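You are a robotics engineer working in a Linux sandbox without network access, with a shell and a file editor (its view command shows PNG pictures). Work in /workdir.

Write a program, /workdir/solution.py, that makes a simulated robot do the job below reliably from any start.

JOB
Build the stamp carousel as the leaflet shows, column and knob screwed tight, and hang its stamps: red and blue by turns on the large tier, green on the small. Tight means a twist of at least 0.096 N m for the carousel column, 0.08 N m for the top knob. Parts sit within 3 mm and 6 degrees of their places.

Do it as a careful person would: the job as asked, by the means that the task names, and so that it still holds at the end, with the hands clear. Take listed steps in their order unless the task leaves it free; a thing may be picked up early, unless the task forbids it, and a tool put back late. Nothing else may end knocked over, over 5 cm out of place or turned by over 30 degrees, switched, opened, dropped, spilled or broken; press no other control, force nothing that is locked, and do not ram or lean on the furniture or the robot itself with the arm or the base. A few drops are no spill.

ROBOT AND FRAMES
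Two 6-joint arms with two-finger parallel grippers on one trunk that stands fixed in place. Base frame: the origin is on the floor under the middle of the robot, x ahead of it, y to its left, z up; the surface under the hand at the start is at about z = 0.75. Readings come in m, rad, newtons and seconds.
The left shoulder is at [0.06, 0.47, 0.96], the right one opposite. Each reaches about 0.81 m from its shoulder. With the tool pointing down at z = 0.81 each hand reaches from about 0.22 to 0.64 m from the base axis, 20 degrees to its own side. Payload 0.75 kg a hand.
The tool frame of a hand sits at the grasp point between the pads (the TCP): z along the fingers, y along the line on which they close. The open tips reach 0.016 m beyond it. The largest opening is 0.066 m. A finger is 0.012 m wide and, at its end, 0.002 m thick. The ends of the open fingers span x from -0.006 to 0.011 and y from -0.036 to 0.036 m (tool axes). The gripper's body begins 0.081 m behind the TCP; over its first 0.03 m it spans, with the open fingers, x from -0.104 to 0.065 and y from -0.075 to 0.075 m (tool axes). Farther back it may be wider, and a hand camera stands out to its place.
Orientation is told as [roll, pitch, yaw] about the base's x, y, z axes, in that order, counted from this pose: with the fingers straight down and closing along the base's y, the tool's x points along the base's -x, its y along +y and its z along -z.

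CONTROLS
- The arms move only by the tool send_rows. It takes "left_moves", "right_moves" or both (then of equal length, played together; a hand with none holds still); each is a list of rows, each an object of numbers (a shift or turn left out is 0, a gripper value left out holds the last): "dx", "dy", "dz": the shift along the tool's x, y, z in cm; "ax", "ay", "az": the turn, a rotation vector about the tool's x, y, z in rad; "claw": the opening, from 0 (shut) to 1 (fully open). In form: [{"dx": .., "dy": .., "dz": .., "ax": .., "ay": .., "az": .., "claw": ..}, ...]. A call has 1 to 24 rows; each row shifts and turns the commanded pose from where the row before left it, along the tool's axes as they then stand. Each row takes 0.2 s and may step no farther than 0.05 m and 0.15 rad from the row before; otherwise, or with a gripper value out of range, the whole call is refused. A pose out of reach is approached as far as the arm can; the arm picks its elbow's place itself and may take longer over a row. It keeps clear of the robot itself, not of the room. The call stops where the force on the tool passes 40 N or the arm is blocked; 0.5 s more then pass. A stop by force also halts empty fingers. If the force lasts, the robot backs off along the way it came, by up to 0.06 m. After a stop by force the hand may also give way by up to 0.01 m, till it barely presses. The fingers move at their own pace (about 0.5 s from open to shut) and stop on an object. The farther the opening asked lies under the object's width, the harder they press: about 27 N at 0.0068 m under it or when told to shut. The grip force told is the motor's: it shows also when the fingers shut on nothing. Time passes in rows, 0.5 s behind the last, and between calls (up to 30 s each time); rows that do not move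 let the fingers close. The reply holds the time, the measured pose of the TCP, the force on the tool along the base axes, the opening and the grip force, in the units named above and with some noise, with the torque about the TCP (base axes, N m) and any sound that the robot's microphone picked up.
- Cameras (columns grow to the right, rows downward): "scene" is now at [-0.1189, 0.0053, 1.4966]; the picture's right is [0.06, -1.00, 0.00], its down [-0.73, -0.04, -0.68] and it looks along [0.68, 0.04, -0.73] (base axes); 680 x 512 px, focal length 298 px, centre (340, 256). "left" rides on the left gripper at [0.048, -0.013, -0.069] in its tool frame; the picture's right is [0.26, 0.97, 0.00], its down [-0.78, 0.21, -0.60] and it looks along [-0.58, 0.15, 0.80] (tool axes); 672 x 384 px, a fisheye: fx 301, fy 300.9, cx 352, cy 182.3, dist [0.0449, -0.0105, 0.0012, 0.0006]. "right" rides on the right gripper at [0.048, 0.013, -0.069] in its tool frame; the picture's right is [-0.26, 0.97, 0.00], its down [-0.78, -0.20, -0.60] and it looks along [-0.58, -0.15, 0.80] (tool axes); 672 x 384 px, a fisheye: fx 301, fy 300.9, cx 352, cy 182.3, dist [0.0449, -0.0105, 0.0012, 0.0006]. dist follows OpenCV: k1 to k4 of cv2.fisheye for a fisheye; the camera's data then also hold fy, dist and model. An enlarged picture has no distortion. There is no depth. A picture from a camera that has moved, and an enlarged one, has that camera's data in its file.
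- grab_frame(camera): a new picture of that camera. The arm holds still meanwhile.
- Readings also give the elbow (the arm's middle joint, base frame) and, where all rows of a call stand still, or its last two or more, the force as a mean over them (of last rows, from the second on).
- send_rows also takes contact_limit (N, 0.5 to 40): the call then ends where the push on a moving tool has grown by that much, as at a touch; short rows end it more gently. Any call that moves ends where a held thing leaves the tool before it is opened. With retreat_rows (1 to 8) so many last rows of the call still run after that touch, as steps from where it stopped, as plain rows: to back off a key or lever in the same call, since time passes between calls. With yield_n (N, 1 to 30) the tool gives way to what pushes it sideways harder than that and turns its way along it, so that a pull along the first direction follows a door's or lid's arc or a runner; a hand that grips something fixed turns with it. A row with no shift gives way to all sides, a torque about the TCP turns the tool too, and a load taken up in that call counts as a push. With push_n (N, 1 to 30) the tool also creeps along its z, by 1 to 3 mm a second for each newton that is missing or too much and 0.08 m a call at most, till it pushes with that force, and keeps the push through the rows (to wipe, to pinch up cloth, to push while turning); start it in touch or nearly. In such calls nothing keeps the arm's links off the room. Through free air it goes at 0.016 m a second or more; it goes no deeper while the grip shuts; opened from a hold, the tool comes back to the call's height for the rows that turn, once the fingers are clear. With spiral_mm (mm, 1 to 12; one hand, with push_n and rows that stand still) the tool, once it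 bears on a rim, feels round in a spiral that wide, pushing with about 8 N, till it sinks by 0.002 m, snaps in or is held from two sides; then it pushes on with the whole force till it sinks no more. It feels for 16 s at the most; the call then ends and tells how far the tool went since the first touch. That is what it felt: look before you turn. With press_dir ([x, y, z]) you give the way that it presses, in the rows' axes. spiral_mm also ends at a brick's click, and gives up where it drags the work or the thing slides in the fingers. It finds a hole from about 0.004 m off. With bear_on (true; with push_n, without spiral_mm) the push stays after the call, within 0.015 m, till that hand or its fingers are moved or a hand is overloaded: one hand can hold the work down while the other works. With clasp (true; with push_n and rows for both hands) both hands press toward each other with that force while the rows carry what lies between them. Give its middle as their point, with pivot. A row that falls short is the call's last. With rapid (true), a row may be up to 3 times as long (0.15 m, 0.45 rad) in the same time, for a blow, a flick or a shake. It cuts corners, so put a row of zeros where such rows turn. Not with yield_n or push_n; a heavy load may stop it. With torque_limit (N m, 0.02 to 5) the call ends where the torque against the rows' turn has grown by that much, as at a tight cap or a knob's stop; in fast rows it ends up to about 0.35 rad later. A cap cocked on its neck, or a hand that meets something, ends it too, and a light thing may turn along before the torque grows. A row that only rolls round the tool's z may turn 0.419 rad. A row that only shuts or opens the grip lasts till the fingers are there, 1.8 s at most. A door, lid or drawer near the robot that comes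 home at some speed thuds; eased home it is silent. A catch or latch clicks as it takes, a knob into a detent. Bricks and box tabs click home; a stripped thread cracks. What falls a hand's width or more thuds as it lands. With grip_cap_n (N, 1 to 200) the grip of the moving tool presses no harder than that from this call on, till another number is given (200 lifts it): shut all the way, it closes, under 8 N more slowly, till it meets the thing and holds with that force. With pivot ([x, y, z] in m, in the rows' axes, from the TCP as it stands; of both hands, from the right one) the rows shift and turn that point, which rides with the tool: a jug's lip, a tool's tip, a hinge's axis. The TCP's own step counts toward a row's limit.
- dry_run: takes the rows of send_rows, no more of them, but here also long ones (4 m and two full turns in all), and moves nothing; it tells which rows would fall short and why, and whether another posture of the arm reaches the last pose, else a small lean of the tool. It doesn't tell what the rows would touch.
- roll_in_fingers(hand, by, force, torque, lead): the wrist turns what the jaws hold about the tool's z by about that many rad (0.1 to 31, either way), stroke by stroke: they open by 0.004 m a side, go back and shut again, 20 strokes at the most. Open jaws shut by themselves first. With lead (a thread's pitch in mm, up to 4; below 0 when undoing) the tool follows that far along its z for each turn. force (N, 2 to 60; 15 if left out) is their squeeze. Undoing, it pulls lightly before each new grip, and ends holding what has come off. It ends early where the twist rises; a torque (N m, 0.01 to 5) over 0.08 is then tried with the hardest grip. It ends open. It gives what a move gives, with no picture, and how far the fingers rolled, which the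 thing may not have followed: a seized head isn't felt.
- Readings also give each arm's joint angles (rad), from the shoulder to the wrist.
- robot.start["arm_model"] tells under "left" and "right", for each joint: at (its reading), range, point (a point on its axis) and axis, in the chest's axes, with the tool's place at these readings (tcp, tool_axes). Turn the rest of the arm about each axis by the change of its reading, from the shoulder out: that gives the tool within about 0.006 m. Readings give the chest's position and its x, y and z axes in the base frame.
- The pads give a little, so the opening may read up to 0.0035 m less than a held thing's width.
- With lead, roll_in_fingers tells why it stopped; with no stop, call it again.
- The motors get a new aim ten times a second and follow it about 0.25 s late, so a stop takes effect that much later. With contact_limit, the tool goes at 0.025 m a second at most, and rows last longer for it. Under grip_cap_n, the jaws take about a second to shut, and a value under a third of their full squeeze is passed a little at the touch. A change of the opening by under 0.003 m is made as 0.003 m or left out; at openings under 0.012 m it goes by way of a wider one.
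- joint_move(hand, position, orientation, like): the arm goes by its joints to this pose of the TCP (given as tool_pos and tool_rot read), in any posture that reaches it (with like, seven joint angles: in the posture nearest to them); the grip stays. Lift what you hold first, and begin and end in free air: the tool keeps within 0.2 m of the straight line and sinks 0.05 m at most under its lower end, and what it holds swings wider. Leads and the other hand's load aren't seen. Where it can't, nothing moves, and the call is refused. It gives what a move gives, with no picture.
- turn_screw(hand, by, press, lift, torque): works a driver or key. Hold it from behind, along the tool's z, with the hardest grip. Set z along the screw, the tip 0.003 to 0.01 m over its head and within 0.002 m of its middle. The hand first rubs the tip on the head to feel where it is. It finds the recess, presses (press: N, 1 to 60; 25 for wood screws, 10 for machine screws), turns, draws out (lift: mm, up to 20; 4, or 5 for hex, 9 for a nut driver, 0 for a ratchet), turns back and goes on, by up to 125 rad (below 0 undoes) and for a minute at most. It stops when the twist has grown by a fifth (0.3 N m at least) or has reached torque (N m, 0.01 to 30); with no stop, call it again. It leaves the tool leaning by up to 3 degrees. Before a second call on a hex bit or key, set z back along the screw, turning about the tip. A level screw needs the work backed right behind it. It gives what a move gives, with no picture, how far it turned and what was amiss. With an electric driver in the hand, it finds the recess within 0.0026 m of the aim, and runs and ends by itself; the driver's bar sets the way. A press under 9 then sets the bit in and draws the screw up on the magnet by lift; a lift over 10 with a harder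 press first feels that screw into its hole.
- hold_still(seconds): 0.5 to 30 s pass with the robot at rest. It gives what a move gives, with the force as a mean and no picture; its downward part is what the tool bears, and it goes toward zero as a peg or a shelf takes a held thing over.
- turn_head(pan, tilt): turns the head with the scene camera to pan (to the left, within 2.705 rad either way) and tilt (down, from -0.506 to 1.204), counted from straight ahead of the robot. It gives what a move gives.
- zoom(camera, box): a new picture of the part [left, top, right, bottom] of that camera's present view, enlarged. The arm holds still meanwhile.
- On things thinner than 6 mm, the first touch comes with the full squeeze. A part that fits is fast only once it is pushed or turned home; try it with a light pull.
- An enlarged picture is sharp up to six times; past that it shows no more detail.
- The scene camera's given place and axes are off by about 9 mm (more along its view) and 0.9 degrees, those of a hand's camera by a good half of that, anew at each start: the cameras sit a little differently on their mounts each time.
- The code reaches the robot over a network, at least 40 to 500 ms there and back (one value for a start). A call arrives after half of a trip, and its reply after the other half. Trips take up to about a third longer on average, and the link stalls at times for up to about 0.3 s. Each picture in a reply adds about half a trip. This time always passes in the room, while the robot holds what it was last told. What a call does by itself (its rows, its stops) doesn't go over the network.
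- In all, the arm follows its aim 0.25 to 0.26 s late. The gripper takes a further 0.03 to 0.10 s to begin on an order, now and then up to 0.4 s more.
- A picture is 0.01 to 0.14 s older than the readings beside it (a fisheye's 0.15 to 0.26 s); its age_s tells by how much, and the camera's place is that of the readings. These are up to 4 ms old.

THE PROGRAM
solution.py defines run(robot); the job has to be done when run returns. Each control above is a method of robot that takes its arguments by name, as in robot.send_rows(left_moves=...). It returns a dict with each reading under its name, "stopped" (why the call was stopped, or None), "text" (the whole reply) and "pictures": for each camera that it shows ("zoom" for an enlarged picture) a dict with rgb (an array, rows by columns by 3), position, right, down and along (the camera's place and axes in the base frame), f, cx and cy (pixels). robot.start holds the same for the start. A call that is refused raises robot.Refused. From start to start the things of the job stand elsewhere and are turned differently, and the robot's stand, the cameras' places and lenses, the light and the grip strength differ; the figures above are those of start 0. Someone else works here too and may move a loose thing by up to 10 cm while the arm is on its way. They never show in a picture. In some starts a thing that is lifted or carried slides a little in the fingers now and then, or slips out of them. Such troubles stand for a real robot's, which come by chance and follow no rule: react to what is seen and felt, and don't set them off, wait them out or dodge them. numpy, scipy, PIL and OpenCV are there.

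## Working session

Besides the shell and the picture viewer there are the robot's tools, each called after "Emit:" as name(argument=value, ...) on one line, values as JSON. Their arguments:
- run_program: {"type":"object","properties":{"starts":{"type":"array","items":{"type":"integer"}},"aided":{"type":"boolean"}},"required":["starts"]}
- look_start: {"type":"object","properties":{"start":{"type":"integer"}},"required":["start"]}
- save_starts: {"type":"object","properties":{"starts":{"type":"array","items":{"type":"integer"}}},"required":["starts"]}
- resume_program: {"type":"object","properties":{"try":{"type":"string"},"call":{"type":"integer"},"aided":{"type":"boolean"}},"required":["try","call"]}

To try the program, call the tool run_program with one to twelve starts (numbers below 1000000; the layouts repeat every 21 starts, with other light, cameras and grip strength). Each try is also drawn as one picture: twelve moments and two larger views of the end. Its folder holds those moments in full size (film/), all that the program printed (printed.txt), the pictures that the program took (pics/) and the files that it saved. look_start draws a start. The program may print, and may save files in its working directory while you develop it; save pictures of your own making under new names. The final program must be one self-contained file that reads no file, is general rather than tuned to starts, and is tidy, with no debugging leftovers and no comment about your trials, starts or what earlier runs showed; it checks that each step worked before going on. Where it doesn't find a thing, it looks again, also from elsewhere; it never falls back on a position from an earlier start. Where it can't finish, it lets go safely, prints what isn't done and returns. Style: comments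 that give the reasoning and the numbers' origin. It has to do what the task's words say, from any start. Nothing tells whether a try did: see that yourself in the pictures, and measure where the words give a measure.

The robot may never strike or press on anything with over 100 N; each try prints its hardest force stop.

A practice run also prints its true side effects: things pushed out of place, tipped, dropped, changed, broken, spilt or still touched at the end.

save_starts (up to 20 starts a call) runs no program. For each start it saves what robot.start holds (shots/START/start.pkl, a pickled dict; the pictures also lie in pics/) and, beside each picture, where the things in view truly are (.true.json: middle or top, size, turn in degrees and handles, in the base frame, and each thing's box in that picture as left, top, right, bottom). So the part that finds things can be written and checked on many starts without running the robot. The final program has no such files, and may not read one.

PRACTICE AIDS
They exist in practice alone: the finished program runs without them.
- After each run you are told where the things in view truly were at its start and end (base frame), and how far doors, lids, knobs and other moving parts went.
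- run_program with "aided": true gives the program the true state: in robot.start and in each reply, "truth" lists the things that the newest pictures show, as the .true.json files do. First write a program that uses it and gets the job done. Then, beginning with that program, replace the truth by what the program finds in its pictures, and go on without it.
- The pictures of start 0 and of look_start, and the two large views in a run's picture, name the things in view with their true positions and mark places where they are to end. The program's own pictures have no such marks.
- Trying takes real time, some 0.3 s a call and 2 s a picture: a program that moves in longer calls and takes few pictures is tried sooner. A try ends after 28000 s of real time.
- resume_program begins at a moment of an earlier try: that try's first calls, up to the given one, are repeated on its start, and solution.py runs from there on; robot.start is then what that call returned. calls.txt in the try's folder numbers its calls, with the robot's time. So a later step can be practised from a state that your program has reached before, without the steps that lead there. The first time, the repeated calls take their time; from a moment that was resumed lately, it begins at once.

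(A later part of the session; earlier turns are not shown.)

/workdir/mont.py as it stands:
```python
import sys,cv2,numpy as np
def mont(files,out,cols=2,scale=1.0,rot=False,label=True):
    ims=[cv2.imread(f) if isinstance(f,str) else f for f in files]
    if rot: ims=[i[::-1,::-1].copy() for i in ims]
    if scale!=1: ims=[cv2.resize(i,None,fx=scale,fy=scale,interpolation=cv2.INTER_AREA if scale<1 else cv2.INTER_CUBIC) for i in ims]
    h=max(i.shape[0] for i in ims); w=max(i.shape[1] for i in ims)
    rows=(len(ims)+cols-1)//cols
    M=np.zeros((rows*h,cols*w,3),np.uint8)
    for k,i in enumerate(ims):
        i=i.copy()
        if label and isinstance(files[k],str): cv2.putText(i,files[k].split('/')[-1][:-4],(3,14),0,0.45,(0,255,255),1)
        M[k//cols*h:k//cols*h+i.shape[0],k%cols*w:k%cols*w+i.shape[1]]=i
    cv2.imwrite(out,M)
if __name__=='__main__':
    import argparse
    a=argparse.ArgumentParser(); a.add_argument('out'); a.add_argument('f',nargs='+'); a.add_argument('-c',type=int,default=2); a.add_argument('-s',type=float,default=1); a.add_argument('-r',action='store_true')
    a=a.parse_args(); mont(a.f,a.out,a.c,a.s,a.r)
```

```bash
cd /workdir && cat src/p9b_stamps.py src/p9c_job.py
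```

```text
# --------------------------------------------------------------------------------------
# The stamps. One hangs by its head in a fork; the tiers spin, which brings each fork to hand.
# --------------------------------------------------------------------------------------
RED, BLUE, GREEN = (KINDS[colour + " stamp"] for colour in ("red", "blue", "green"))
FORK_RADIUS = {LARGE_TIER: 70 * MM, SMALL_TIER: 44 * MM}
HANG = -44 * MM         # a hung stamp's foot over its tier's: the plate, less foot and neck
# The way into a fork, outward and upward from the seat: from 18 mm before its tips, over the
# lips on them, to the slot's end, and down to just over the plate.
WAY_IN = np.array([(35, 0, 8), (-1, 0, 8), (-1, 0, 1)]) * MM


def fork_at(tier, angle):
    """The pose of a stamp in a fork at this angle on the tier; its x points outward."""
    return tier.pose @ pose(turn(angle * EZ)) @ pose(t=(FORK_RADIUS[tier.kind.shape], 0, HANG))


class Hanger(Builder):
    def tier_for(self, kind):
        """The tier that takes a kind of stamp; until it is on the stand, an imagined one."""
        level = 4 if kind is GREEN else 2
        if level < len(self.stack):
            return self.stack[level]
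        return Part(STACK[level].kind, self.on_axis(STACK[level].seat)[0])

    def free_forks(self, kind):
        """The forks that may take a kind of stamp: red and blue go by turns."""
        tier = self.tier_for(kind)
        return [k for k in range(round(2 * np.pi / tier.kind.shape.period))
                if all(k != j and (kind is GREEN or ((k - j) % 2 == 0) == (stamp.kind is kind))
                       for j, stamp in tier.stamps.items())]

    def green_offset(self):
        """The least turn of the small tier that brings the greens in line with the reds, as the
        leaflet's view from above has them."""
        red = next(part for part in self.fitted if part.kind is RED)
        return wrap(bearing(red.pose[:3, 0]) - bearing(self.tier_for(GREEN).pose[:3, 0]), np.pi / 2)

    # ---- turning the tiers

    @staticmethod
    def move_tier(tier, T):
        tier.pose = T
        for k, stamp in tier.stamps.items():
            stamp.pose = fork_at(tier, k * tier.kind.shape.period)

    def sight_tier(self, tier, view, doubt):
        """Refits how a tier is turned, to within that many rad. Tells the shift between where this
        camera sees it and where it is taken to be."""
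        inward = inv(tier.pose)
        laden = Shape(tier.kind.shape, *[Placed(STAMP, inward @ stamp.pose)
                                         for stamp in tier.stamps.values()])
        fit = locate(laden, tier.pose, self.screened(view, tier, *tier.stamps.values()),
                     spread([1.5 * MM * EX, 1.5 * MM * EY, 0.55 * MM * EZ], [doubt / 2.5 * EZ]),
                     tier.pose[:3, 3])
        show(tier.kind.name, view, laden, fit)  # dev
        note("resting", name=tier.kind.name, was=tier.pose, now=fit.pose, score=fit.score, seen=fit.seen)  # dev
        if fit.seen < 0.15:                     # hidden by the arm
            return np.zeros(3)
        if fit.score < SEEN:
            raise Trouble(f"the {tier.kind.name} isn't to be seen")
        self.move_tier(tier, pose(fit.pose[:3, :3], tier.pose[:3, 3]))
        return (fit.pose - tier.pose)[:3, 3]

    def portrait(self):
        """The carousel from the scene camera, but for what the busy arm hides."""
        view = self.scene(apply(self.stand, box_points((-0.095, -0.095, 0), (0.095, 0.095, 0.16), 1)))
        if self.busy:
            view.fingers = self.busy.body()
        return view

    def sight_tiers(self, view):
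        for tier in self.stack:
            if tier.kind.shape in FORK_RADIUS:
                self.sight_tier(tier, view, tier.kind.shape.period / 2)

    def pushes(self, arm, tier, angle):
        """Runs of tool poses that turn a tier by an angle: the shut fingers dip between two forks,
        outside the stamps' heads, and push one of them along."""
        period = tier.kind.shape.period
        radius = FORK_RADIUS[tier.kind.shape] + 10 * MM
        touch = 17 * MM / radius                # half a fork and half the fingers
        facing = bearing(self.stand[:3, 3] - apply(self.base, arm.chain.shoulder))
        runs = []
        for fork in bearing(tier.pose[:3, 0]) + np.arange(0, 2 * np.pi - 0.1, period):
            first = fork - np.sign(angle) * min(period / 2, touch + 0.2)
            last = fork - np.sign(angle) * touch + angle
            back = last - np.sign(angle) * 0.08
            angles = np.r_[first, np.linspace(first, last, 7), back, back]
            places = tier.pose[:3, 3] + np.c_[radius * np.cos(angles), radius * np.sin(angles),
                                              np.r_[0.03, [-0.003] * 8, 0.03]]
            for lean in (0.35, 0.6, 0.8):
                for follows in (1, 0.5):
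                    yaws = facing + follows * np.unwrap(wrap(angles + np.pi - facing))
                    runs.append([pose(tool_axes(yaw, lean), place) @ pose(t=-PAD)
                                 for place, yaw in zip(places, yaws)])
        return np.array(runs)

    def turn_tier(self, tier, angle):
        """Turns a tier by this angle, or by as much of it as one push does. The small tier rides
        on the large one, so the hand keeps out of all the room that it sweeps."""
        obstacles = self.obstacles(tier, *tier.stamps.values())
        if tier.kind.shape is LARGE_TIER:
            obstacles = Rods.join([obstacles, Rods(CAROUSEL.rows[1:]).at(self.stand)])
        for share in (1, 0.7, 0.45, 0.25):
            by = share * np.clip(angle, -2.4, 2.4)
            for arm in sorted(self.arms, key=lambda arm: arm is not self.busy):
                runs = self.pushes(arm, tier, by)
                cost, k = self.best_run(arm, runs, 0, obstacles)
                if cost < 2:
                    self.use(arm)
                    run = runs[k]
                    self.travel(arm, run[0], self.obstacles(), gap=0)
                    arc = [blend(a, b, share) for a, b in zip(run[1:7], run[2:8]) for share in (0, 0.5)]
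                    arm.follow((arm.line(arm.tool, run[1]), SLOW),
                               (arm.model.angles(np.array([*arc, run[7]])), SLOW / 2),
                               (arm.line(run[7], run[8]), SLOW), (arm.line(run[8], run[9]), SLOW))
                    for upper in self.stack[self.stack.index(tier):]:
                        self.move_tier(upper, upper.pose @ pose(turn(by * EZ)))
                    note("say", text=f"pushed {tier.kind.name} by {by:.2f} of {angle:.2f} with {arm.name} cost {cost:.2f}")  # dev
                    return self.sight_tiers(self.portrait())
        raise Trouble(f"neither hand can turn the {tier.kind.name}")

    # ---- hanging

    def facing(self, arm, tier):
        """The angle on a tier that points at an arm's shoulder."""
        return bearing(apply(inv(tier.pose) @ self.base, arm.chain.shoulder))

    def entry(self, arm, hold, tier, angle):
        """The cost of hanging a stamp in a fork at this angle, and the tool's poses on the way."""
        fork = fork_at(tier, angle)
        runs = shifted(fork, WAY_IN @ fork[:3, :3].T) @ SPINS[:, None] @ inv(hold)
        cost, k = self.best_run(arm, runs, RED.width + LOOSE_GRIP,
                                self.obstacles(tier, *tier.stamps.values(), *self.loose))
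        return cost, runs[k]

    def way_in(self, kind, arm, hold):
        if kind.shape is not STAMP:
            return super().way_in(kind, arm, hold)
        tier = self.tier_for(kind)
        return self.entry(arm, hold, tier, self.facing(arm, tier))

    def fetch_fork(self, kind, arm, hold):
        """Turns a stamp's tier till a fork for it is handy; tells the fork and the way into it."""
        tier = self.tier_for(kind)
        period = tier.kind.shape.period
        for _ in range(6):
            facing = self.facing(arm, tier)
            fork = min(self.free_forks(kind), key=lambda k: abs(wrap(k * period - facing)))
            aside = wrap(facing - fork * period)
            cost, run = self.entry(arm, hold, tier, fork * period)
            note("say", text=f"fork {fork} aside {aside:.2f} cost {cost:.2f}")  # dev
            if abs(aside) < 1.1 and cost < self.way_in(kind, arm, hold)[0] + 0.6:
                return fork, run
            self.turn_tier(tier, aside)
        raise Trouble(f"the {tier.kind.name} doesn't turn")

    def fit_hung(self, stamp, view, shift):
        """Fits a stamp that should be in its fork, or farther out in the slot."""
        x, y = stamp.pose[:3, :2].T
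        fit = locate(STAMP, shifted(stamp.pose, shift), self.screened(view, stamp),
                     spread([4 * MM * x, 0.5 * MM * y, 0.4 * MM * EZ], [0.02 * x, 0.02 * y]),
                     apply(stamp.pose, -HANG * EZ))
        show("hung", view, STAMP, fit)  # dev
        note("resting", name=stamp.kind.name, was=shifted(stamp.pose, shift), now=fit.pose, score=fit.score, seen=fit.seen)  # dev
        return fit

    def hang(self, kind):
        plan = self.prepare(kind)
        arm, stamp, tier = plan.arm, plan.part, self.tier_for(kind)
        fork, run = self.fetch_fork(kind, arm, plan.grip.hold)
        angle = fork * tier.kind.shape.period
        foot = apply(run[0] @ plan.grip.hold, 0.01 * EZ)
        for other in self.loose:
            if other is not stamp and other.solid.distance(foot) < 0.022 and self.relocate(other, shun=foot):
                return
        self.pick(plan)
        self.carry(arm, stamp, run[0])
        view = self.close_up(arm)
        self.find_held(arm, stamp, view)
        shift = self.sight_tier(tier, view, 0.2)
        seat, hold = shifted(fork_at(tier, angle), shift), stamp.hold
        way = [nearest_spin(stamp.pose, T) @ inv(hold) for T in shifted(seat, WAY_IN @ seat[:3, :3].T)]
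        arm.move(way[0])
        arm.settle(way[0])
        self.loose.remove(stamp)
        for _ in range(3):
            arm.move(way[1], pace=SLOW / 2)
            if norm(arm.miss(way[1])) > 1.2 * MM:
                arm.move(way[1])
            arm.move(way[2])
            note("say", text=f"in fork, miss {(arm.miss(way[2]) * 1e3).round(1)}")  # dev
            arm.grip(kind.width + LOOSE_GRIP)
            arm.move(arm.tool @ pose(t=-0.035 * EZ))
            view, stamp.pose, stamp.hold = self.close_up(arm), fork_at(tier, angle), None
            tier.stamps[fork] = stamp
            shift = self.sight_tier(tier, view, 0.2)
            fit = self.fit_hung(stamp, view, shift)
            if fit.score < SEEN:
                del tier.stamps[fork]
                self.lose(stamp, "doesn't hang in its fork")
            # It has to be within 3 mm of its seat, and the picture tells that to about 1 mm.
            out = (apply(fit.pose, -HANG * EZ) - apply(stamp.pose, -HANG * EZ) - shift) @ seat[:3, 0]
            note("say", text=f"out {out * 1e3:.1f}")  # dev
            if out < 2 * MM:
                return
            arm.move(shifted(way[2], (out + MM) * seat[:3, 0] - MM * EZ))
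            arm.grip(0)
            way = shifted(np.array(way), -MM * seat[:3, 0])
        raise Trouble(f"the {kind.name} doesn't go home in its fork")


# --------------------------------------------------------------------------------------
# The job as a whole: taking stock of what is where, and going on from there after a mishap.
# --------------------------------------------------------------------------------------
MISHAPS = 8             # so many in a row with no step done, and the job is given up
LAST_TURN = 0.04        # rad by which the greens may be out of line; 6 degrees would do
# Nine marks in each searched square, 1 cm over the ground, to tell what a camera has in sight.
MARKS = CELLS[:, None] + grid((SHIFT_X, 0.02, 1), (SHIFT_Y, 0.02, 1))[:, :3]
MARKS = MARKS.reshape(-1, 3) + (ground(MARKS).reshape(-1, 1) + 0.01) * EZ


def score(part):
    return part.score


class Job(Hanger):
    def lacking(self, kind):
        return kind.count - sum(part.kind is kind for part in self.loose + self.fitted)

    def missing(self):
        return [kind for kind in KINDS.values() if self.lacking(kind) > 0]

    def accept(self, part):
        """Takes a find for a loose part, if one is lacking and no other stands there."""
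        if self.lacking(part.kind) > 0 and self.obstacles().distance(part.middle + 6 * MM * EZ) > 4 * MM:
            note("say", text=f"found {part.kind.name} {(part.middle * 1e3).round()} {part.score:.2f} {'' if part.upright else 'lying'}")  # dev
            self.loose.append(part)
        return part in self.loose

    def belief(self, kind, fit):
        """The evidence for a find, less for each time that a closer look found nothing there, and
        less by the table's front edge and its back, where screws and clutter pass for parts."""
        middle = apply(fit.pose, kind.middle)
        misled = sum(other is kind and norm(spot - middle) < 0.012 for other, spot in self.mirages)
        return evidence(fit) - 0.08 * misled - 0.14 * (not -0.165 < middle[0] < 0.185)

    def survey(self, views, cells):
        """Searches these squares for the parts that are lacking, and tells the doubtful finds.
        Distinct kinds come first and are masked, so that plain ones aren't seen in them."""
        def mask(solid):
            for view in views:
                view.cover(solid.corners(16), 2)

        for view in views:
            view.screens = Rods([])
            view.discount(BOARD, np.eye(4))
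        for solid in [BASE.solid.at(self.stand)] + [part.solid for part in self.loose + self.fitted]:
            mask(solid)
        doubts = []
        for rests in (slice(1), slice(1, None)):
            for kind in self.missing():
                for rank, fit in enumerate(search(kind, kind.rests[rests], views, cells, 14)):
                    if self.lacking(kind) <= 0 or evidence(fit) < 0.4:
                        break
                    if rank < 3 and kind.shape is KNOB:
                        fit = best_rest(kind, fit, views)
                    part = Part(kind, fit.pose, self.belief(kind, fit))
                    if part.score > (0.55 if kind.hue else SURE) and self.accept(part):
                        mask(part.solid)
                    else:
                        doubts.append(part)
        return doubts

    def lookouts(self):
        """Poses for a look with a hand camera: the arm, the pose, and how well it sees each mark,
        from 1 within 0.18 m to 0 at 0.38 m, where a bush is only 8 pixels high."""
        places = [np.array([x, y, z]) for x in (-0.18, -0.1, -0.02, 0.06) for y in np.arange(-5, 6) * 0.09
                  for z in (0.12, 0.2)]
        obstacles, found = self.obstacles(), []
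        for arm in self.arms:
            shoulder = apply(self.base, arm.chain.shoulder)
            q = arm.model.angles(np.array([pose(tool_axes(bearing(place - shoulder) + yaw, lean), place)
                                           for place in places for yaw in (-1.1, 0, 1.1)
                                           for lean in (-0.4, 0.1)]))
            q = q[arm.model.ease(q) > 0.15]
            view = View(arm.lens, arm.model.mount())
            view.fingers = Fingers(np.eye(4), OPEN)
            for T in arm.model.tool(q[self.clearance(arm, q, OPEN, obstacles) > 0.03]):
                local = apply(inv(T), MARKS)
                sight = np.clip((0.38 - norm(local - view.eye)) / 0.2, 0, 1)
                sight[sight > 0] *= view.sees(local[sight > 0])
                sight[sight > 0] *= ~obstacles.hides(MARKS[sight > 0], apply(T, view.eye), 4 * MM)
                found.append((arm, T, sight))
        return found

    def look_around(self, views, doubts):
        """Searches with the hand cameras: first at the best doubtful finds, round where a part was
        lost and in what the scene camera's views don't show, then everywhere. If that finds nothing
        sure, the best doubtful finds are tried."""
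        worth = 0.15 + ~np.any([view.sees(MARKS) for view in views], axis=0)
        worth += 2 * (norm((MARKS - self.lost_at)[:, :2]) < 0.1)
        for kind in self.missing():
            for part in sorted((part for part in doubts if part.kind is kind), key=score)[-3:]:
                worth[norm(MARKS - part.middle).argmin()] += 300 * max(part.score - 0.45, 0)
        lookouts = self.lookouts()
        for _ in range(min(12, len(lookouts))):
            gains = [sight @ worth * (1 if arm is self.busy else 0.8) for arm, _, sight in lookouts]
            arm, T, sight = lookouts.pop(np.argmax(gains))
            self.use(arm)
            self.travel(arm, T, self.obstacles(), gap=OPEN, margin=0.03)
            note("say", text=f"lookout {arm.name} {(T[:3, 3] * 1e3).round()} for {[k.name for k in self.missing()]}")  # dev
            doubts += self.survey([self.close_up(arm)], CELLS[sight.reshape(len(CELLS), -1).any(1)])
            worth *= 1 - 0.85 * sight
            if not self.missing():
                return
        for part in sorted(doubts, key=score, reverse=True):
            if part.score > 0.5:
                self.accept(part)

    def review_forks(self, view):
        """Goes by what the picture shows in the forks, where it is plain."""
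        for kind in (RED, BLUE, GREEN):
            tier = self.tier_for(kind)
            shift = self.sight_tier(tier, view, 0.1)
            for k in [k for k, stamp in tier.stamps.items() if stamp.kind is kind] + self.free_forks(kind):
                stamp = tier.stamps.get(k) or Part(kind, fork_at(tier, k * tier.kind.shape.period))
                if k in tier.stamps or self.lacking(kind):
                    fit = self.fit_hung(stamp, view, shift)
                    coloured = kind.colours(view, fit.pose)
                    if coloured and fit.score > SEEN + 0.05:
                        tier.stamps[k] = stamp
                    elif not coloured and fit.score < SEEN and fit.seen > 0.6:
                        tier.stamps.pop(k, None)

    def review(self):
        """Looks the carousel over. A part that slipped from the fingers may well be in its place."""
        view = self.portrait()
        fit = self.fit_stand(view, 0.04)
        if fit.score > SEEN and norm((fit.pose - self.stand)[:2, 3]) > 4 * MM:
            self.move_stand(fit.pose)
        self.sight_tiers(view)
        if len(self.stack) == len(STACK):
            return self.review_forks(view)
        step = STACK[len(self.stack)]
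        if self.lacking(step.kind):
            part = Part(step.kind, self.on_axis(step.seat)[0])
            part.pose[2, 3] += (step.tip - ENTRY - step.seat) / 2 * part.slack
            if self.sight_seat(part, view):
                self.stack.append(part)

    def take_stock(self):
        """With both arms parked: finds out anew where everything is."""
        views = self.overview(0.004)
        for part in list(self.loose):
            view = self.screened(clearest(views, part.middle), part)
            fit = align(part.kind.shape, part.pose, [view],
                        spread([4 * MM * EX, 4 * MM * EY], [0.15 * EZ]), 3 * MM)
            if fit.seen > 0.5 and (fit.score < SEEN or not part.kind.colours(view, fit.pose)):
                note("say", text=f"gone {part.kind.name} {(part.middle * 1e3).round()} {fit.score:.2f}")  # dev
                self.loose.remove(part)
        doubts = self.survey(views, CELLS)
        self.review()
        try:
            self.unseen = max([-1] + [kind.shape.height for kind in self.missing()])
            for arm in self.arms[::-1]:
                if not arm.calibrated:
                    self.use(arm)
                    self.calibrate(arm)
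            if self.missing():
                self.look_around(views, doubts)
        finally:
            self.unseen = -1

    def clear_hands(self):
        """Puts down what a hand may still hold, and parks it."""
        arm = self.busy
        for part in [part for part in self.loose if part.hold is not None]:
            part.pose, self.lost_at = arm.tool @ part.hold, arm.tool[:3, 3]
            try:
                if arm.gap < 3 * MM:
                    raise Trouble(f"the {part.kind.name} has slipped out")
                self.set_down(arm, part, sum(self.free_spots(part), []))
            except Trouble:
                self.loose.remove(part)
        if arm:
            if arm.reply[arm.name + "_grip_force"] > 5 and arm.gap > 3 * MM:
                arm.grip(min(arm.gap + LOOSE_GRIP, OPEN))
            self.withdraw(arm)
            self.park(arm)
            self.busy = None

    def start_afresh(self):
        self.clear_hands()
        for arm in self.arms[::-1]:
            arm.anchor(self.parking(arm))
        if not any(arm.calibrated for arm in self.arms):
            self.find_board()
        self.take_stock()

    def undone(self):
        """What the leaflet still asks for, in its order."""
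        steps = [f"tighten the {part.kind.name}" for part in self.stack if part.slack]
        steps += [f"fit the {step.kind.name}" for step in STACK[len(self.stack):]]
        for kind in (RED, BLUE, GREEN):
            steps += [f"hang a {kind.name}"] * (kind.count - sum(p.kind is kind for p in self.fitted))
        if not steps and abs(self.green_offset()) > LAST_TURN:
            steps.append("turn the greens in line with the reds")
        return steps

    def step(self):
        if len(self.stack) < len(STACK) or self.stack[-1].slack:
            return self.build()
        for kind in (RED, BLUE, GREEN):
            if sum(part.kind is kind for part in self.fitted) < kind.count:
                return self.hang(kind)
        self.turn_tier(self.tier_for(GREEN), self.green_offset())

    def work(self):
        """Goes through the leaflet. After a mishap, and once more at the end, it takes stock."""
        mishaps, fewest, in_doubt = 0, np.inf, True
        in_doubt = not STATE  # dev
        while mishaps < MISHAPS:
            try:
                if in_doubt:
                    self.start_afresh()
                    checkpoint(self, f"stock{COUNT['call']}")  # dev
                    if not self.undone():
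                        return
                self.step()
                checkpoint(self, f"step{len(self.fitted)}" + "s" * (bool(self.stack) and self.stack[-1].slack))  # dev
                if len(self.fitted) >= STOP: return  # dev
                in_doubt = not self.undone()
                if len(self.undone()) < fewest:
                    mishaps, fewest, self.tried, self.mirages = 0, len(self.undone()), [], []
                mishaps += len(self.undone()) <= 1 and not in_doubt
            except Exception as why:            # whatever it was, the hands have to be got clear
                note("say", text="TROUBLE " + repr(why) + str([x.split(', in ')[1] for x in traceback.format_exc().split('\n') if ', in ' in x][1:]))  # dev
                if not isinstance(why, Trouble): note("crash", text=traceback.format_exc())  # dev
                print(f"Mishap: {why}.")
                mishaps, in_doubt = mishaps + 1, not isinstance(why, Rethink)
        with suppress(Exception):
            self.clear_hands()


def run(robot):
    job = Job(robot)
    if STATE: job = restore(robot, STATE, Job)  # dev
    job.work()
    undone = job.undone()
    print("Not done: " + "; ".join(undone) + "." if undone else "The carousel is built and hung.")
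```

```bash
cd /workdir && python3 dev/r.py 019_start9 | grep -v "^c[0-9]* t[0-9]* stack" | grep -E "found|TROUBLE|reloc|plan|STATE|gone|lookout|knob" | cut -c1-220 | head -90
```

```text
c9 t6 found large tier [-29. 250.  10.] 0.86 
c9 t6 found small tier [ 81. 138.   8.] 0.83 
c9 t6 found column [111. 312.  74.] 0.75 
c9 t6 found red stamp [-101. -196.   33.] 0.88 
c9 t6 found red stamp [ -21. -200.   33.] 0.87 
c9 t6 found red stamp [  28. -258.   33.] 0.78 
c9 t6 found blue stamp [ -87. -142.   33.] 0.88 
c9 t6 found blue stamp [ -21. -258.   33.] 0.82 
c9 t6 found blue stamp [  10. -324.   33.] 0.79 
c9 t6 found blue stamp [  82. -200.   33.] 0.79 
c9 t6 found green stamp [ -14. -113.   33.] 0.88 
c9 t6 found green stamp [ -56. -306.   33.] 0.85 
c9 t6 found green stamp [  93. -376.   21.] 0.85 
c9 t6 found green stamp [  38. -116.   33.] 0.62 
c9 t6 found knob [132. -54.  11.] 0.79 
c9 t6 found bush [-93. 118.   5.] 0.93 
c9 t6 found bush [-40. 115.   5.] 0.91 
c9 t6 found sleeve [149. 386.  13.] 0.76 
c9 t6 found red stamp [ -50. -399.   -0.] 0.66 lying
c49 t127 STATE stock49
c49 t127 plan column left 1.8 lean -0
c80 t194 STATE step1s
c188 t433 STATE step1
c188 t433 plan bush left 2.2 lean 20
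c213 t478 STATE step2
c213 t478 plan large tier left 1.8 lean 30
c239 t534 STATE step3
c239 t534 plan sleeve left 1.2 lean 10
c264 t577 STATE step4
c264 t577 plan small tier left 1.0 lean 10
c289 t618 STATE step5
c289 t618 plan bush left 1.3 lean 10
c313 t656 STATE step6
c313 t656 plan knob None inf 
c313 t656 TROUBLE Trouble("the knob can't be got at")['step', 'build', 'catch_thread', 'prepare', 'lose']
c320 t668 found knob [132. -54.  11.] 0.70 
c321 t668 STATE stock321
c321 t668 plan knob None inf 
c321 t668 TROUBLE Trouble("the knob can't be got at")['step', 'build', 'catch_thread', 'prepare', 'lose']
c327 t676 resting knob 0.35 1.00 grip [ -1.2   1.8 189.5] d [-0.  -0.1  4.2] rot [0. 0. 0.]
c329 t709 lookout right [  60. -180.  120.] for ['knob']
c330 t709 found knob [132. -54.  11.] 0.76 
c330 t709 STATE stock330
c330 t709 plan knob None inf 
c330 t709 TROUBLE Trouble("the knob can't be got at")['step', 'build', 'catch_thread', 'prepare', 'lose']
c338 t721 resting knob 0.35 1.00 grip [ -1.2   1.9 189.6] d [-0.   0.   4.3] rot [0. 0. 0.]
c340 t754 lookout right [  60. -180.  120.] for ['knob']
c342 t768 lookout right [  60. -180.  120.] for ['knob']
c343 t768 found knob [132. -53.  11.] 0.69 
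c343 t768 STATE stock343
c343 t768 plan knob None inf 
c343 t768 TROUBLE Trouble("the knob can't be got at")['step', 'build', 'catch_thread', 'prepare', 'lose']
c350 t787 resting knob 0.35 1.00 grip [ -1.2   1.9 189.6] d [-0.  -0.   4.3] rot [0. 0. 0.]
c352 t820 lookout right [  60. -180.  120.] for ['knob']
c354 t832 lookout right [ -20. -180.  120.] for ['knob']
c356 t844 lookout right [  60. -180.  120.] for ['knob']
c359 t863 lookout left [-20. 180. 120.] for ['knob']
c361 t876 lookout left [ 60.  90. 120.] for ['knob']
c364 t891 lookout left [ 60. 270. 120.] for ['knob']
c367 t907 lookout right [ -20. -360.  120.] for ['knob']
c369 t920 lookout right [-180.   -0.  120.] for ['knob']
c371 t934 lookout right [  60. -450.  120.] for ['knob']
c373 t945 lookout right [-180. -360.  120.] for ['knob']
c376 t959 lookout left [-100.  360.  120.] for ['knob']
c378 t970 lookout left [ 60. 180. 120.] for ['knob']
c379 t970 found knob [132. -54.  11.] 0.60 
c379 t970 STATE stock379
c379 t970 plan knob None inf 
c379 t970 TROUBLE Trouble("the knob can't be got at")['step', 'build', 'catch_thread', 'prepare', 'lose']
c386 t988 resting knob 0.34 1.00 grip [ -1.2   1.9 189.6] d [-0.  -0.   4.3] rot [0. 0. 0.]
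c388 t1023 lookout right [  60. -180.  120.] for ['knob']
c390 t1036 lookout right [ -20. -180.  120.] for ['knob']
c393 t1057 lookout left [-20. 180. 120.] for ['knob']
c395 t1072 lookout left [ 60.  90. 120.] for ['knob']
c399 t1092 lookout right [  60. -270.  120.] for ['knob']
c401 t1104 lookout right [-100. -450.  120.] for ['knob']
c404 t1122 lookout left [ 60. 270. 120.] for ['knob']
c406 t1134 lookout left [-180.  -90.  120.] for ['knob']
c410 t1157 lookout right [  60. -180.  120.] for ['knob']
c413 t1174 lookout left [-100.  360.  120.] for ['knob']
c415 t1186 lookout left [ 60. 180. 120.] for ['knob']
c417 t1197 lookout left [ 60. 360. 120.] for ['knob']
c418 t1197 found knob [133. -54.  11.] 0.51 
c418 t1197 STATE stock418
c418 t1197 plan knob None inf 
c418 t1197 TROUBLE Trouble("the knob can't be got at")['step', 'build', 'catch_thread', 'prepare', 'lose']
c425 t1211 resting knob 0.35 1.00 grip [ -1.2   1.8 189.4] d [-0.  -0.1  4.1] rot [0. 0. 0.]
c427 t1244 lookout right [  60. -180.  120.] for ['knob']
c429 t1256 lookout right [ -20. -180.  120.] for ['knob']
c432 t1276 lookout left [-20. 180. 120.] for ['knob']
```

View /workdir/runs/019_start9/film.png

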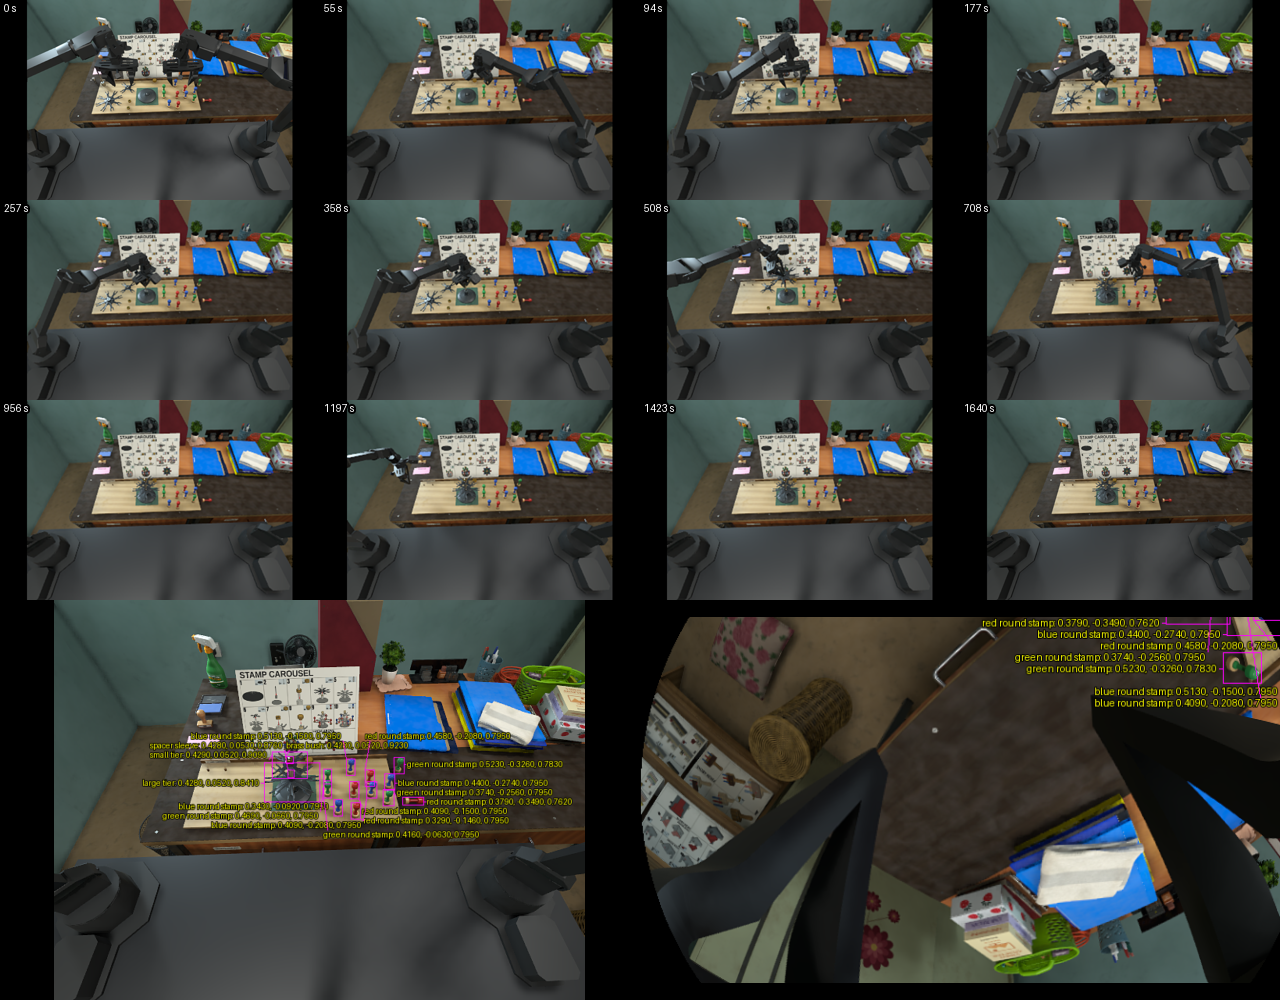

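```bash
cd /workdir && cat dev/lib.py && cat dev/plan_all.py | head -70
```

```text
import sys,os,pickle,glob,json,time
os.environ.setdefault('OMP_NUM_THREADS','1'); os.environ.setdefault('OPENBLAS_NUM_THREADS','1')
sys.path.insert(0,'/workdir/dev'); sys.path.insert(0,'/workdir')
_SRC="".join(open(f).read() for f in sorted(glob.glob("/workdir/src/p*.py")))+open("/workdir/src/z_dev.py").read(); open("/tmp/all.py","w").write(_SRC); exec(compile(_SRC,"/tmp/all.py","exec"))
from ds import load_run
from mont import mont
np.set_printoptions(precision=2,suppress=True,linewidth=220)
def canvas(v,scale=1): return cv2.resize((255*(v.rgb[:,:,::-1]/255.)**0.7).astype(np.uint8),None,fx=scale,fy=scale,interpolation=cv2.INTER_CUBIC)
def paint(im,v,shape,T,scale=1,col=(255,0,255),spacing=3,text=None):
    P,uv,_=v.trace(shape,T,spacing); uv=uv[v.sees(P)]
    for p in (uv+.5)*scale-.5: cv2.circle(im,(int(round(p[0])),int(round(p[1]))),int(scale>1),col,-1)
    if text and len(uv): cv2.putText(im,text,(int(uv[:,0].max()*scale),int(uv[:,1].min()*scale)+8),0,0.4,col)
    return im
def crop(v,shape,T,size=400,pad=15,col=(255,0,255),text=None):
    P,uv,_=v.trace(shape,T,3); ok=v.sees(P); c=(uv.min(0)+uv.max(0))/2; w=(uv.max(0)-uv.min(0)).max()+2*pad; s=size/w
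    M=np.array([[s,0,size/2-s*c[0]],[0,s,size/2-s*c[1]]]); im=cv2.warpAffine(canvas(v),M,(size,size),flags=cv2.INTER_CUBIC)
    for p in uv[ok]@M[:,:2].T+M[:,2]: cv2.circle(im,(int(round(p[0])),int(round(p[1]))),1 if size>300 else 0,col,-1)
    if text: cv2.putText(im,text,(3,14),0,0.45,(0,255,255))
    return im
def load(d):
    d=d if '/' in d else 'runs/'+d
    L=pickle.load(open(d+'/log.pkl','rb')); L['dir']=d; return L
def tagged(L,tag): return [l for l in L['log'] if l['tag']==tag]
def shown(L,idx,out='/tmp/a.png',cols=4,scale=1): mont([cv2.imdecode(L['shown'][i],1) for i in idx],out,cols,scale)
def picfiles(L):
    f=sorted([f for f in glob.glob(L['dir']+'/pics/*.png') if not os.path.basename(f).startswith('000_')],key=lambda f:int(os.path.basename(f).split('_')[0]))
    return f[len(f)-tagged(L,'call')[-1]['pic']:]
def hand_view(L,call):
    l=[l for l in tagged(L,'look') if l['call']==call][0]; v=view_of(L,call); v.fingers=Fingers(l["tool"],l["gap"]); return v,l['tool']
def view_of(L,call,camera=None):
    """the View of the picture taken by that call (1-based), with the camera pose that the program used"""
    c=[l for l in L['log'] if l['tag']=='call' and l['call']==call][0]; p=dict(list(c['reply']['pictures'].values())[0]); p['rgb']=cv2.imread(picfiles(L)[c['pic']-1])[:,:,::-1].copy()
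    return View(p,camera if camera is not None else [l for l in tagged(L,'look') if l['call']==call][0]['camera'])
import copy
def job_at(L,label=None):
    class R: pass
    S=[s for s in tagged(L,'state') if label in (None,s['label'])]
    return restore(R(),copy.deepcopy(dict(start=L['start'],state=S[0 if label is None else -1]['state'])),Job)
"""whole job on the stand-in for stored layouts"""
exec(open('/workdir/dev/lib.py').read()); exec(open('/workdir/dev/fake.py').read())
blind(); SAG*=0; FRICTION*=0
_sw=Builder.sweep
def sweep(s,arm,*a,**k):
    _sw(s,arm,*a,**k); shut=arm.gap<.03
    if shut and len(s.stack)==7: s.turned=getattr(s,'turned',0)+a[2]-a[1]; return .2*(s.turned>36)
    return .2*shut
Builder.sweep=sweep
Builder.check_seat=Builder.sight_stand=Hanger.sight_tiers=Hanger.portrait=lambda *a,**k:None
Hanger.sight_tier=lambda s,t,v,d:np.zeros(3)
Hands.clasp=lambda s,arm,part,w:arm.grip(0)
_miss=Arm.miss
Arm.miss=lambda arm,T:_miss(arm,T)*[1,1,0]
locate=lambda shape,T,*a,**k:Fit(T,1,1,1,None)
def layout(n):
    d=pickle.load(open(f'dev/lay{n}.pkl','rb')); F=Fake(pickle.load(open(f'shots/{n}/start.pkl','rb'))); b=Job(F); b.base=d['base']
    for a in b.arms: a.model.base=b.base; a.anchor(b.parking(a))
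    for k,T,s in d['parts']:
        if k=='column': T=pose(t=(.111,.313,0))
        if k=='sleeve' and n in(12,14): T=pose(t=(.135,.38,-.012))
        if k=='sleeve' and n==3: T=shifted(T,[0,.002,0])
        b.loose.append(Part(KINDS[k],T,s))
    def width(name):
        a=[a for a in b.arms if a.name==name][0]; p=apply(a.chain.tool(a.q),PAD); p=apply(b.base,p)
        return min([(q.solid.distance(p),q.kind.width) for q in b.loose+b.fitted if q.solid.distance(p)<.003],default=(0,0))[1]
    F.width=width; return F,b
def play(F,b,n=''):
    out=[]; t0=time.time()
    try:
        while b.undone():
            LOG.clear(); t=F.t; b.step(); b.tried=[]
            s=''
            for l in LOG:
                if l['tag']=='plan': s+=f" {l['name'][:3]}:"+(f"{l['arm'][0]}{np.degrees(np.arctan2(-l['hold'][0,2],-l['hold'][2,2])):.0f}({l['cost']:.1f})" if l['arm'] else 'NONE')
                if l['tag']=='say' and l['text'].startswith('pushed'): s+=' p'+l['text'].split('with ')[1][0]
                if l['tag']=='say' and l['text'].startswith(('reloc','turning')): s+=' ['+l['text']+']'
            out.append(s+f' {F.t-t:.0f}s')
    except Trouble as e: out.append(f' TROUBLE {e} '+str([x.split(', in ')[1] for x in traceback.format_exc().split('\n') if ', in ' in x][1:]))
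    print(n,f'{F.t:.0f}s {F.calls} calls cpu {time.time()-t0:.0f}:',','.join(out),flush=True)
if __name__=='__main__':
  for n in map(int,sys.argv[1:]): play(*layout(n),n)
```

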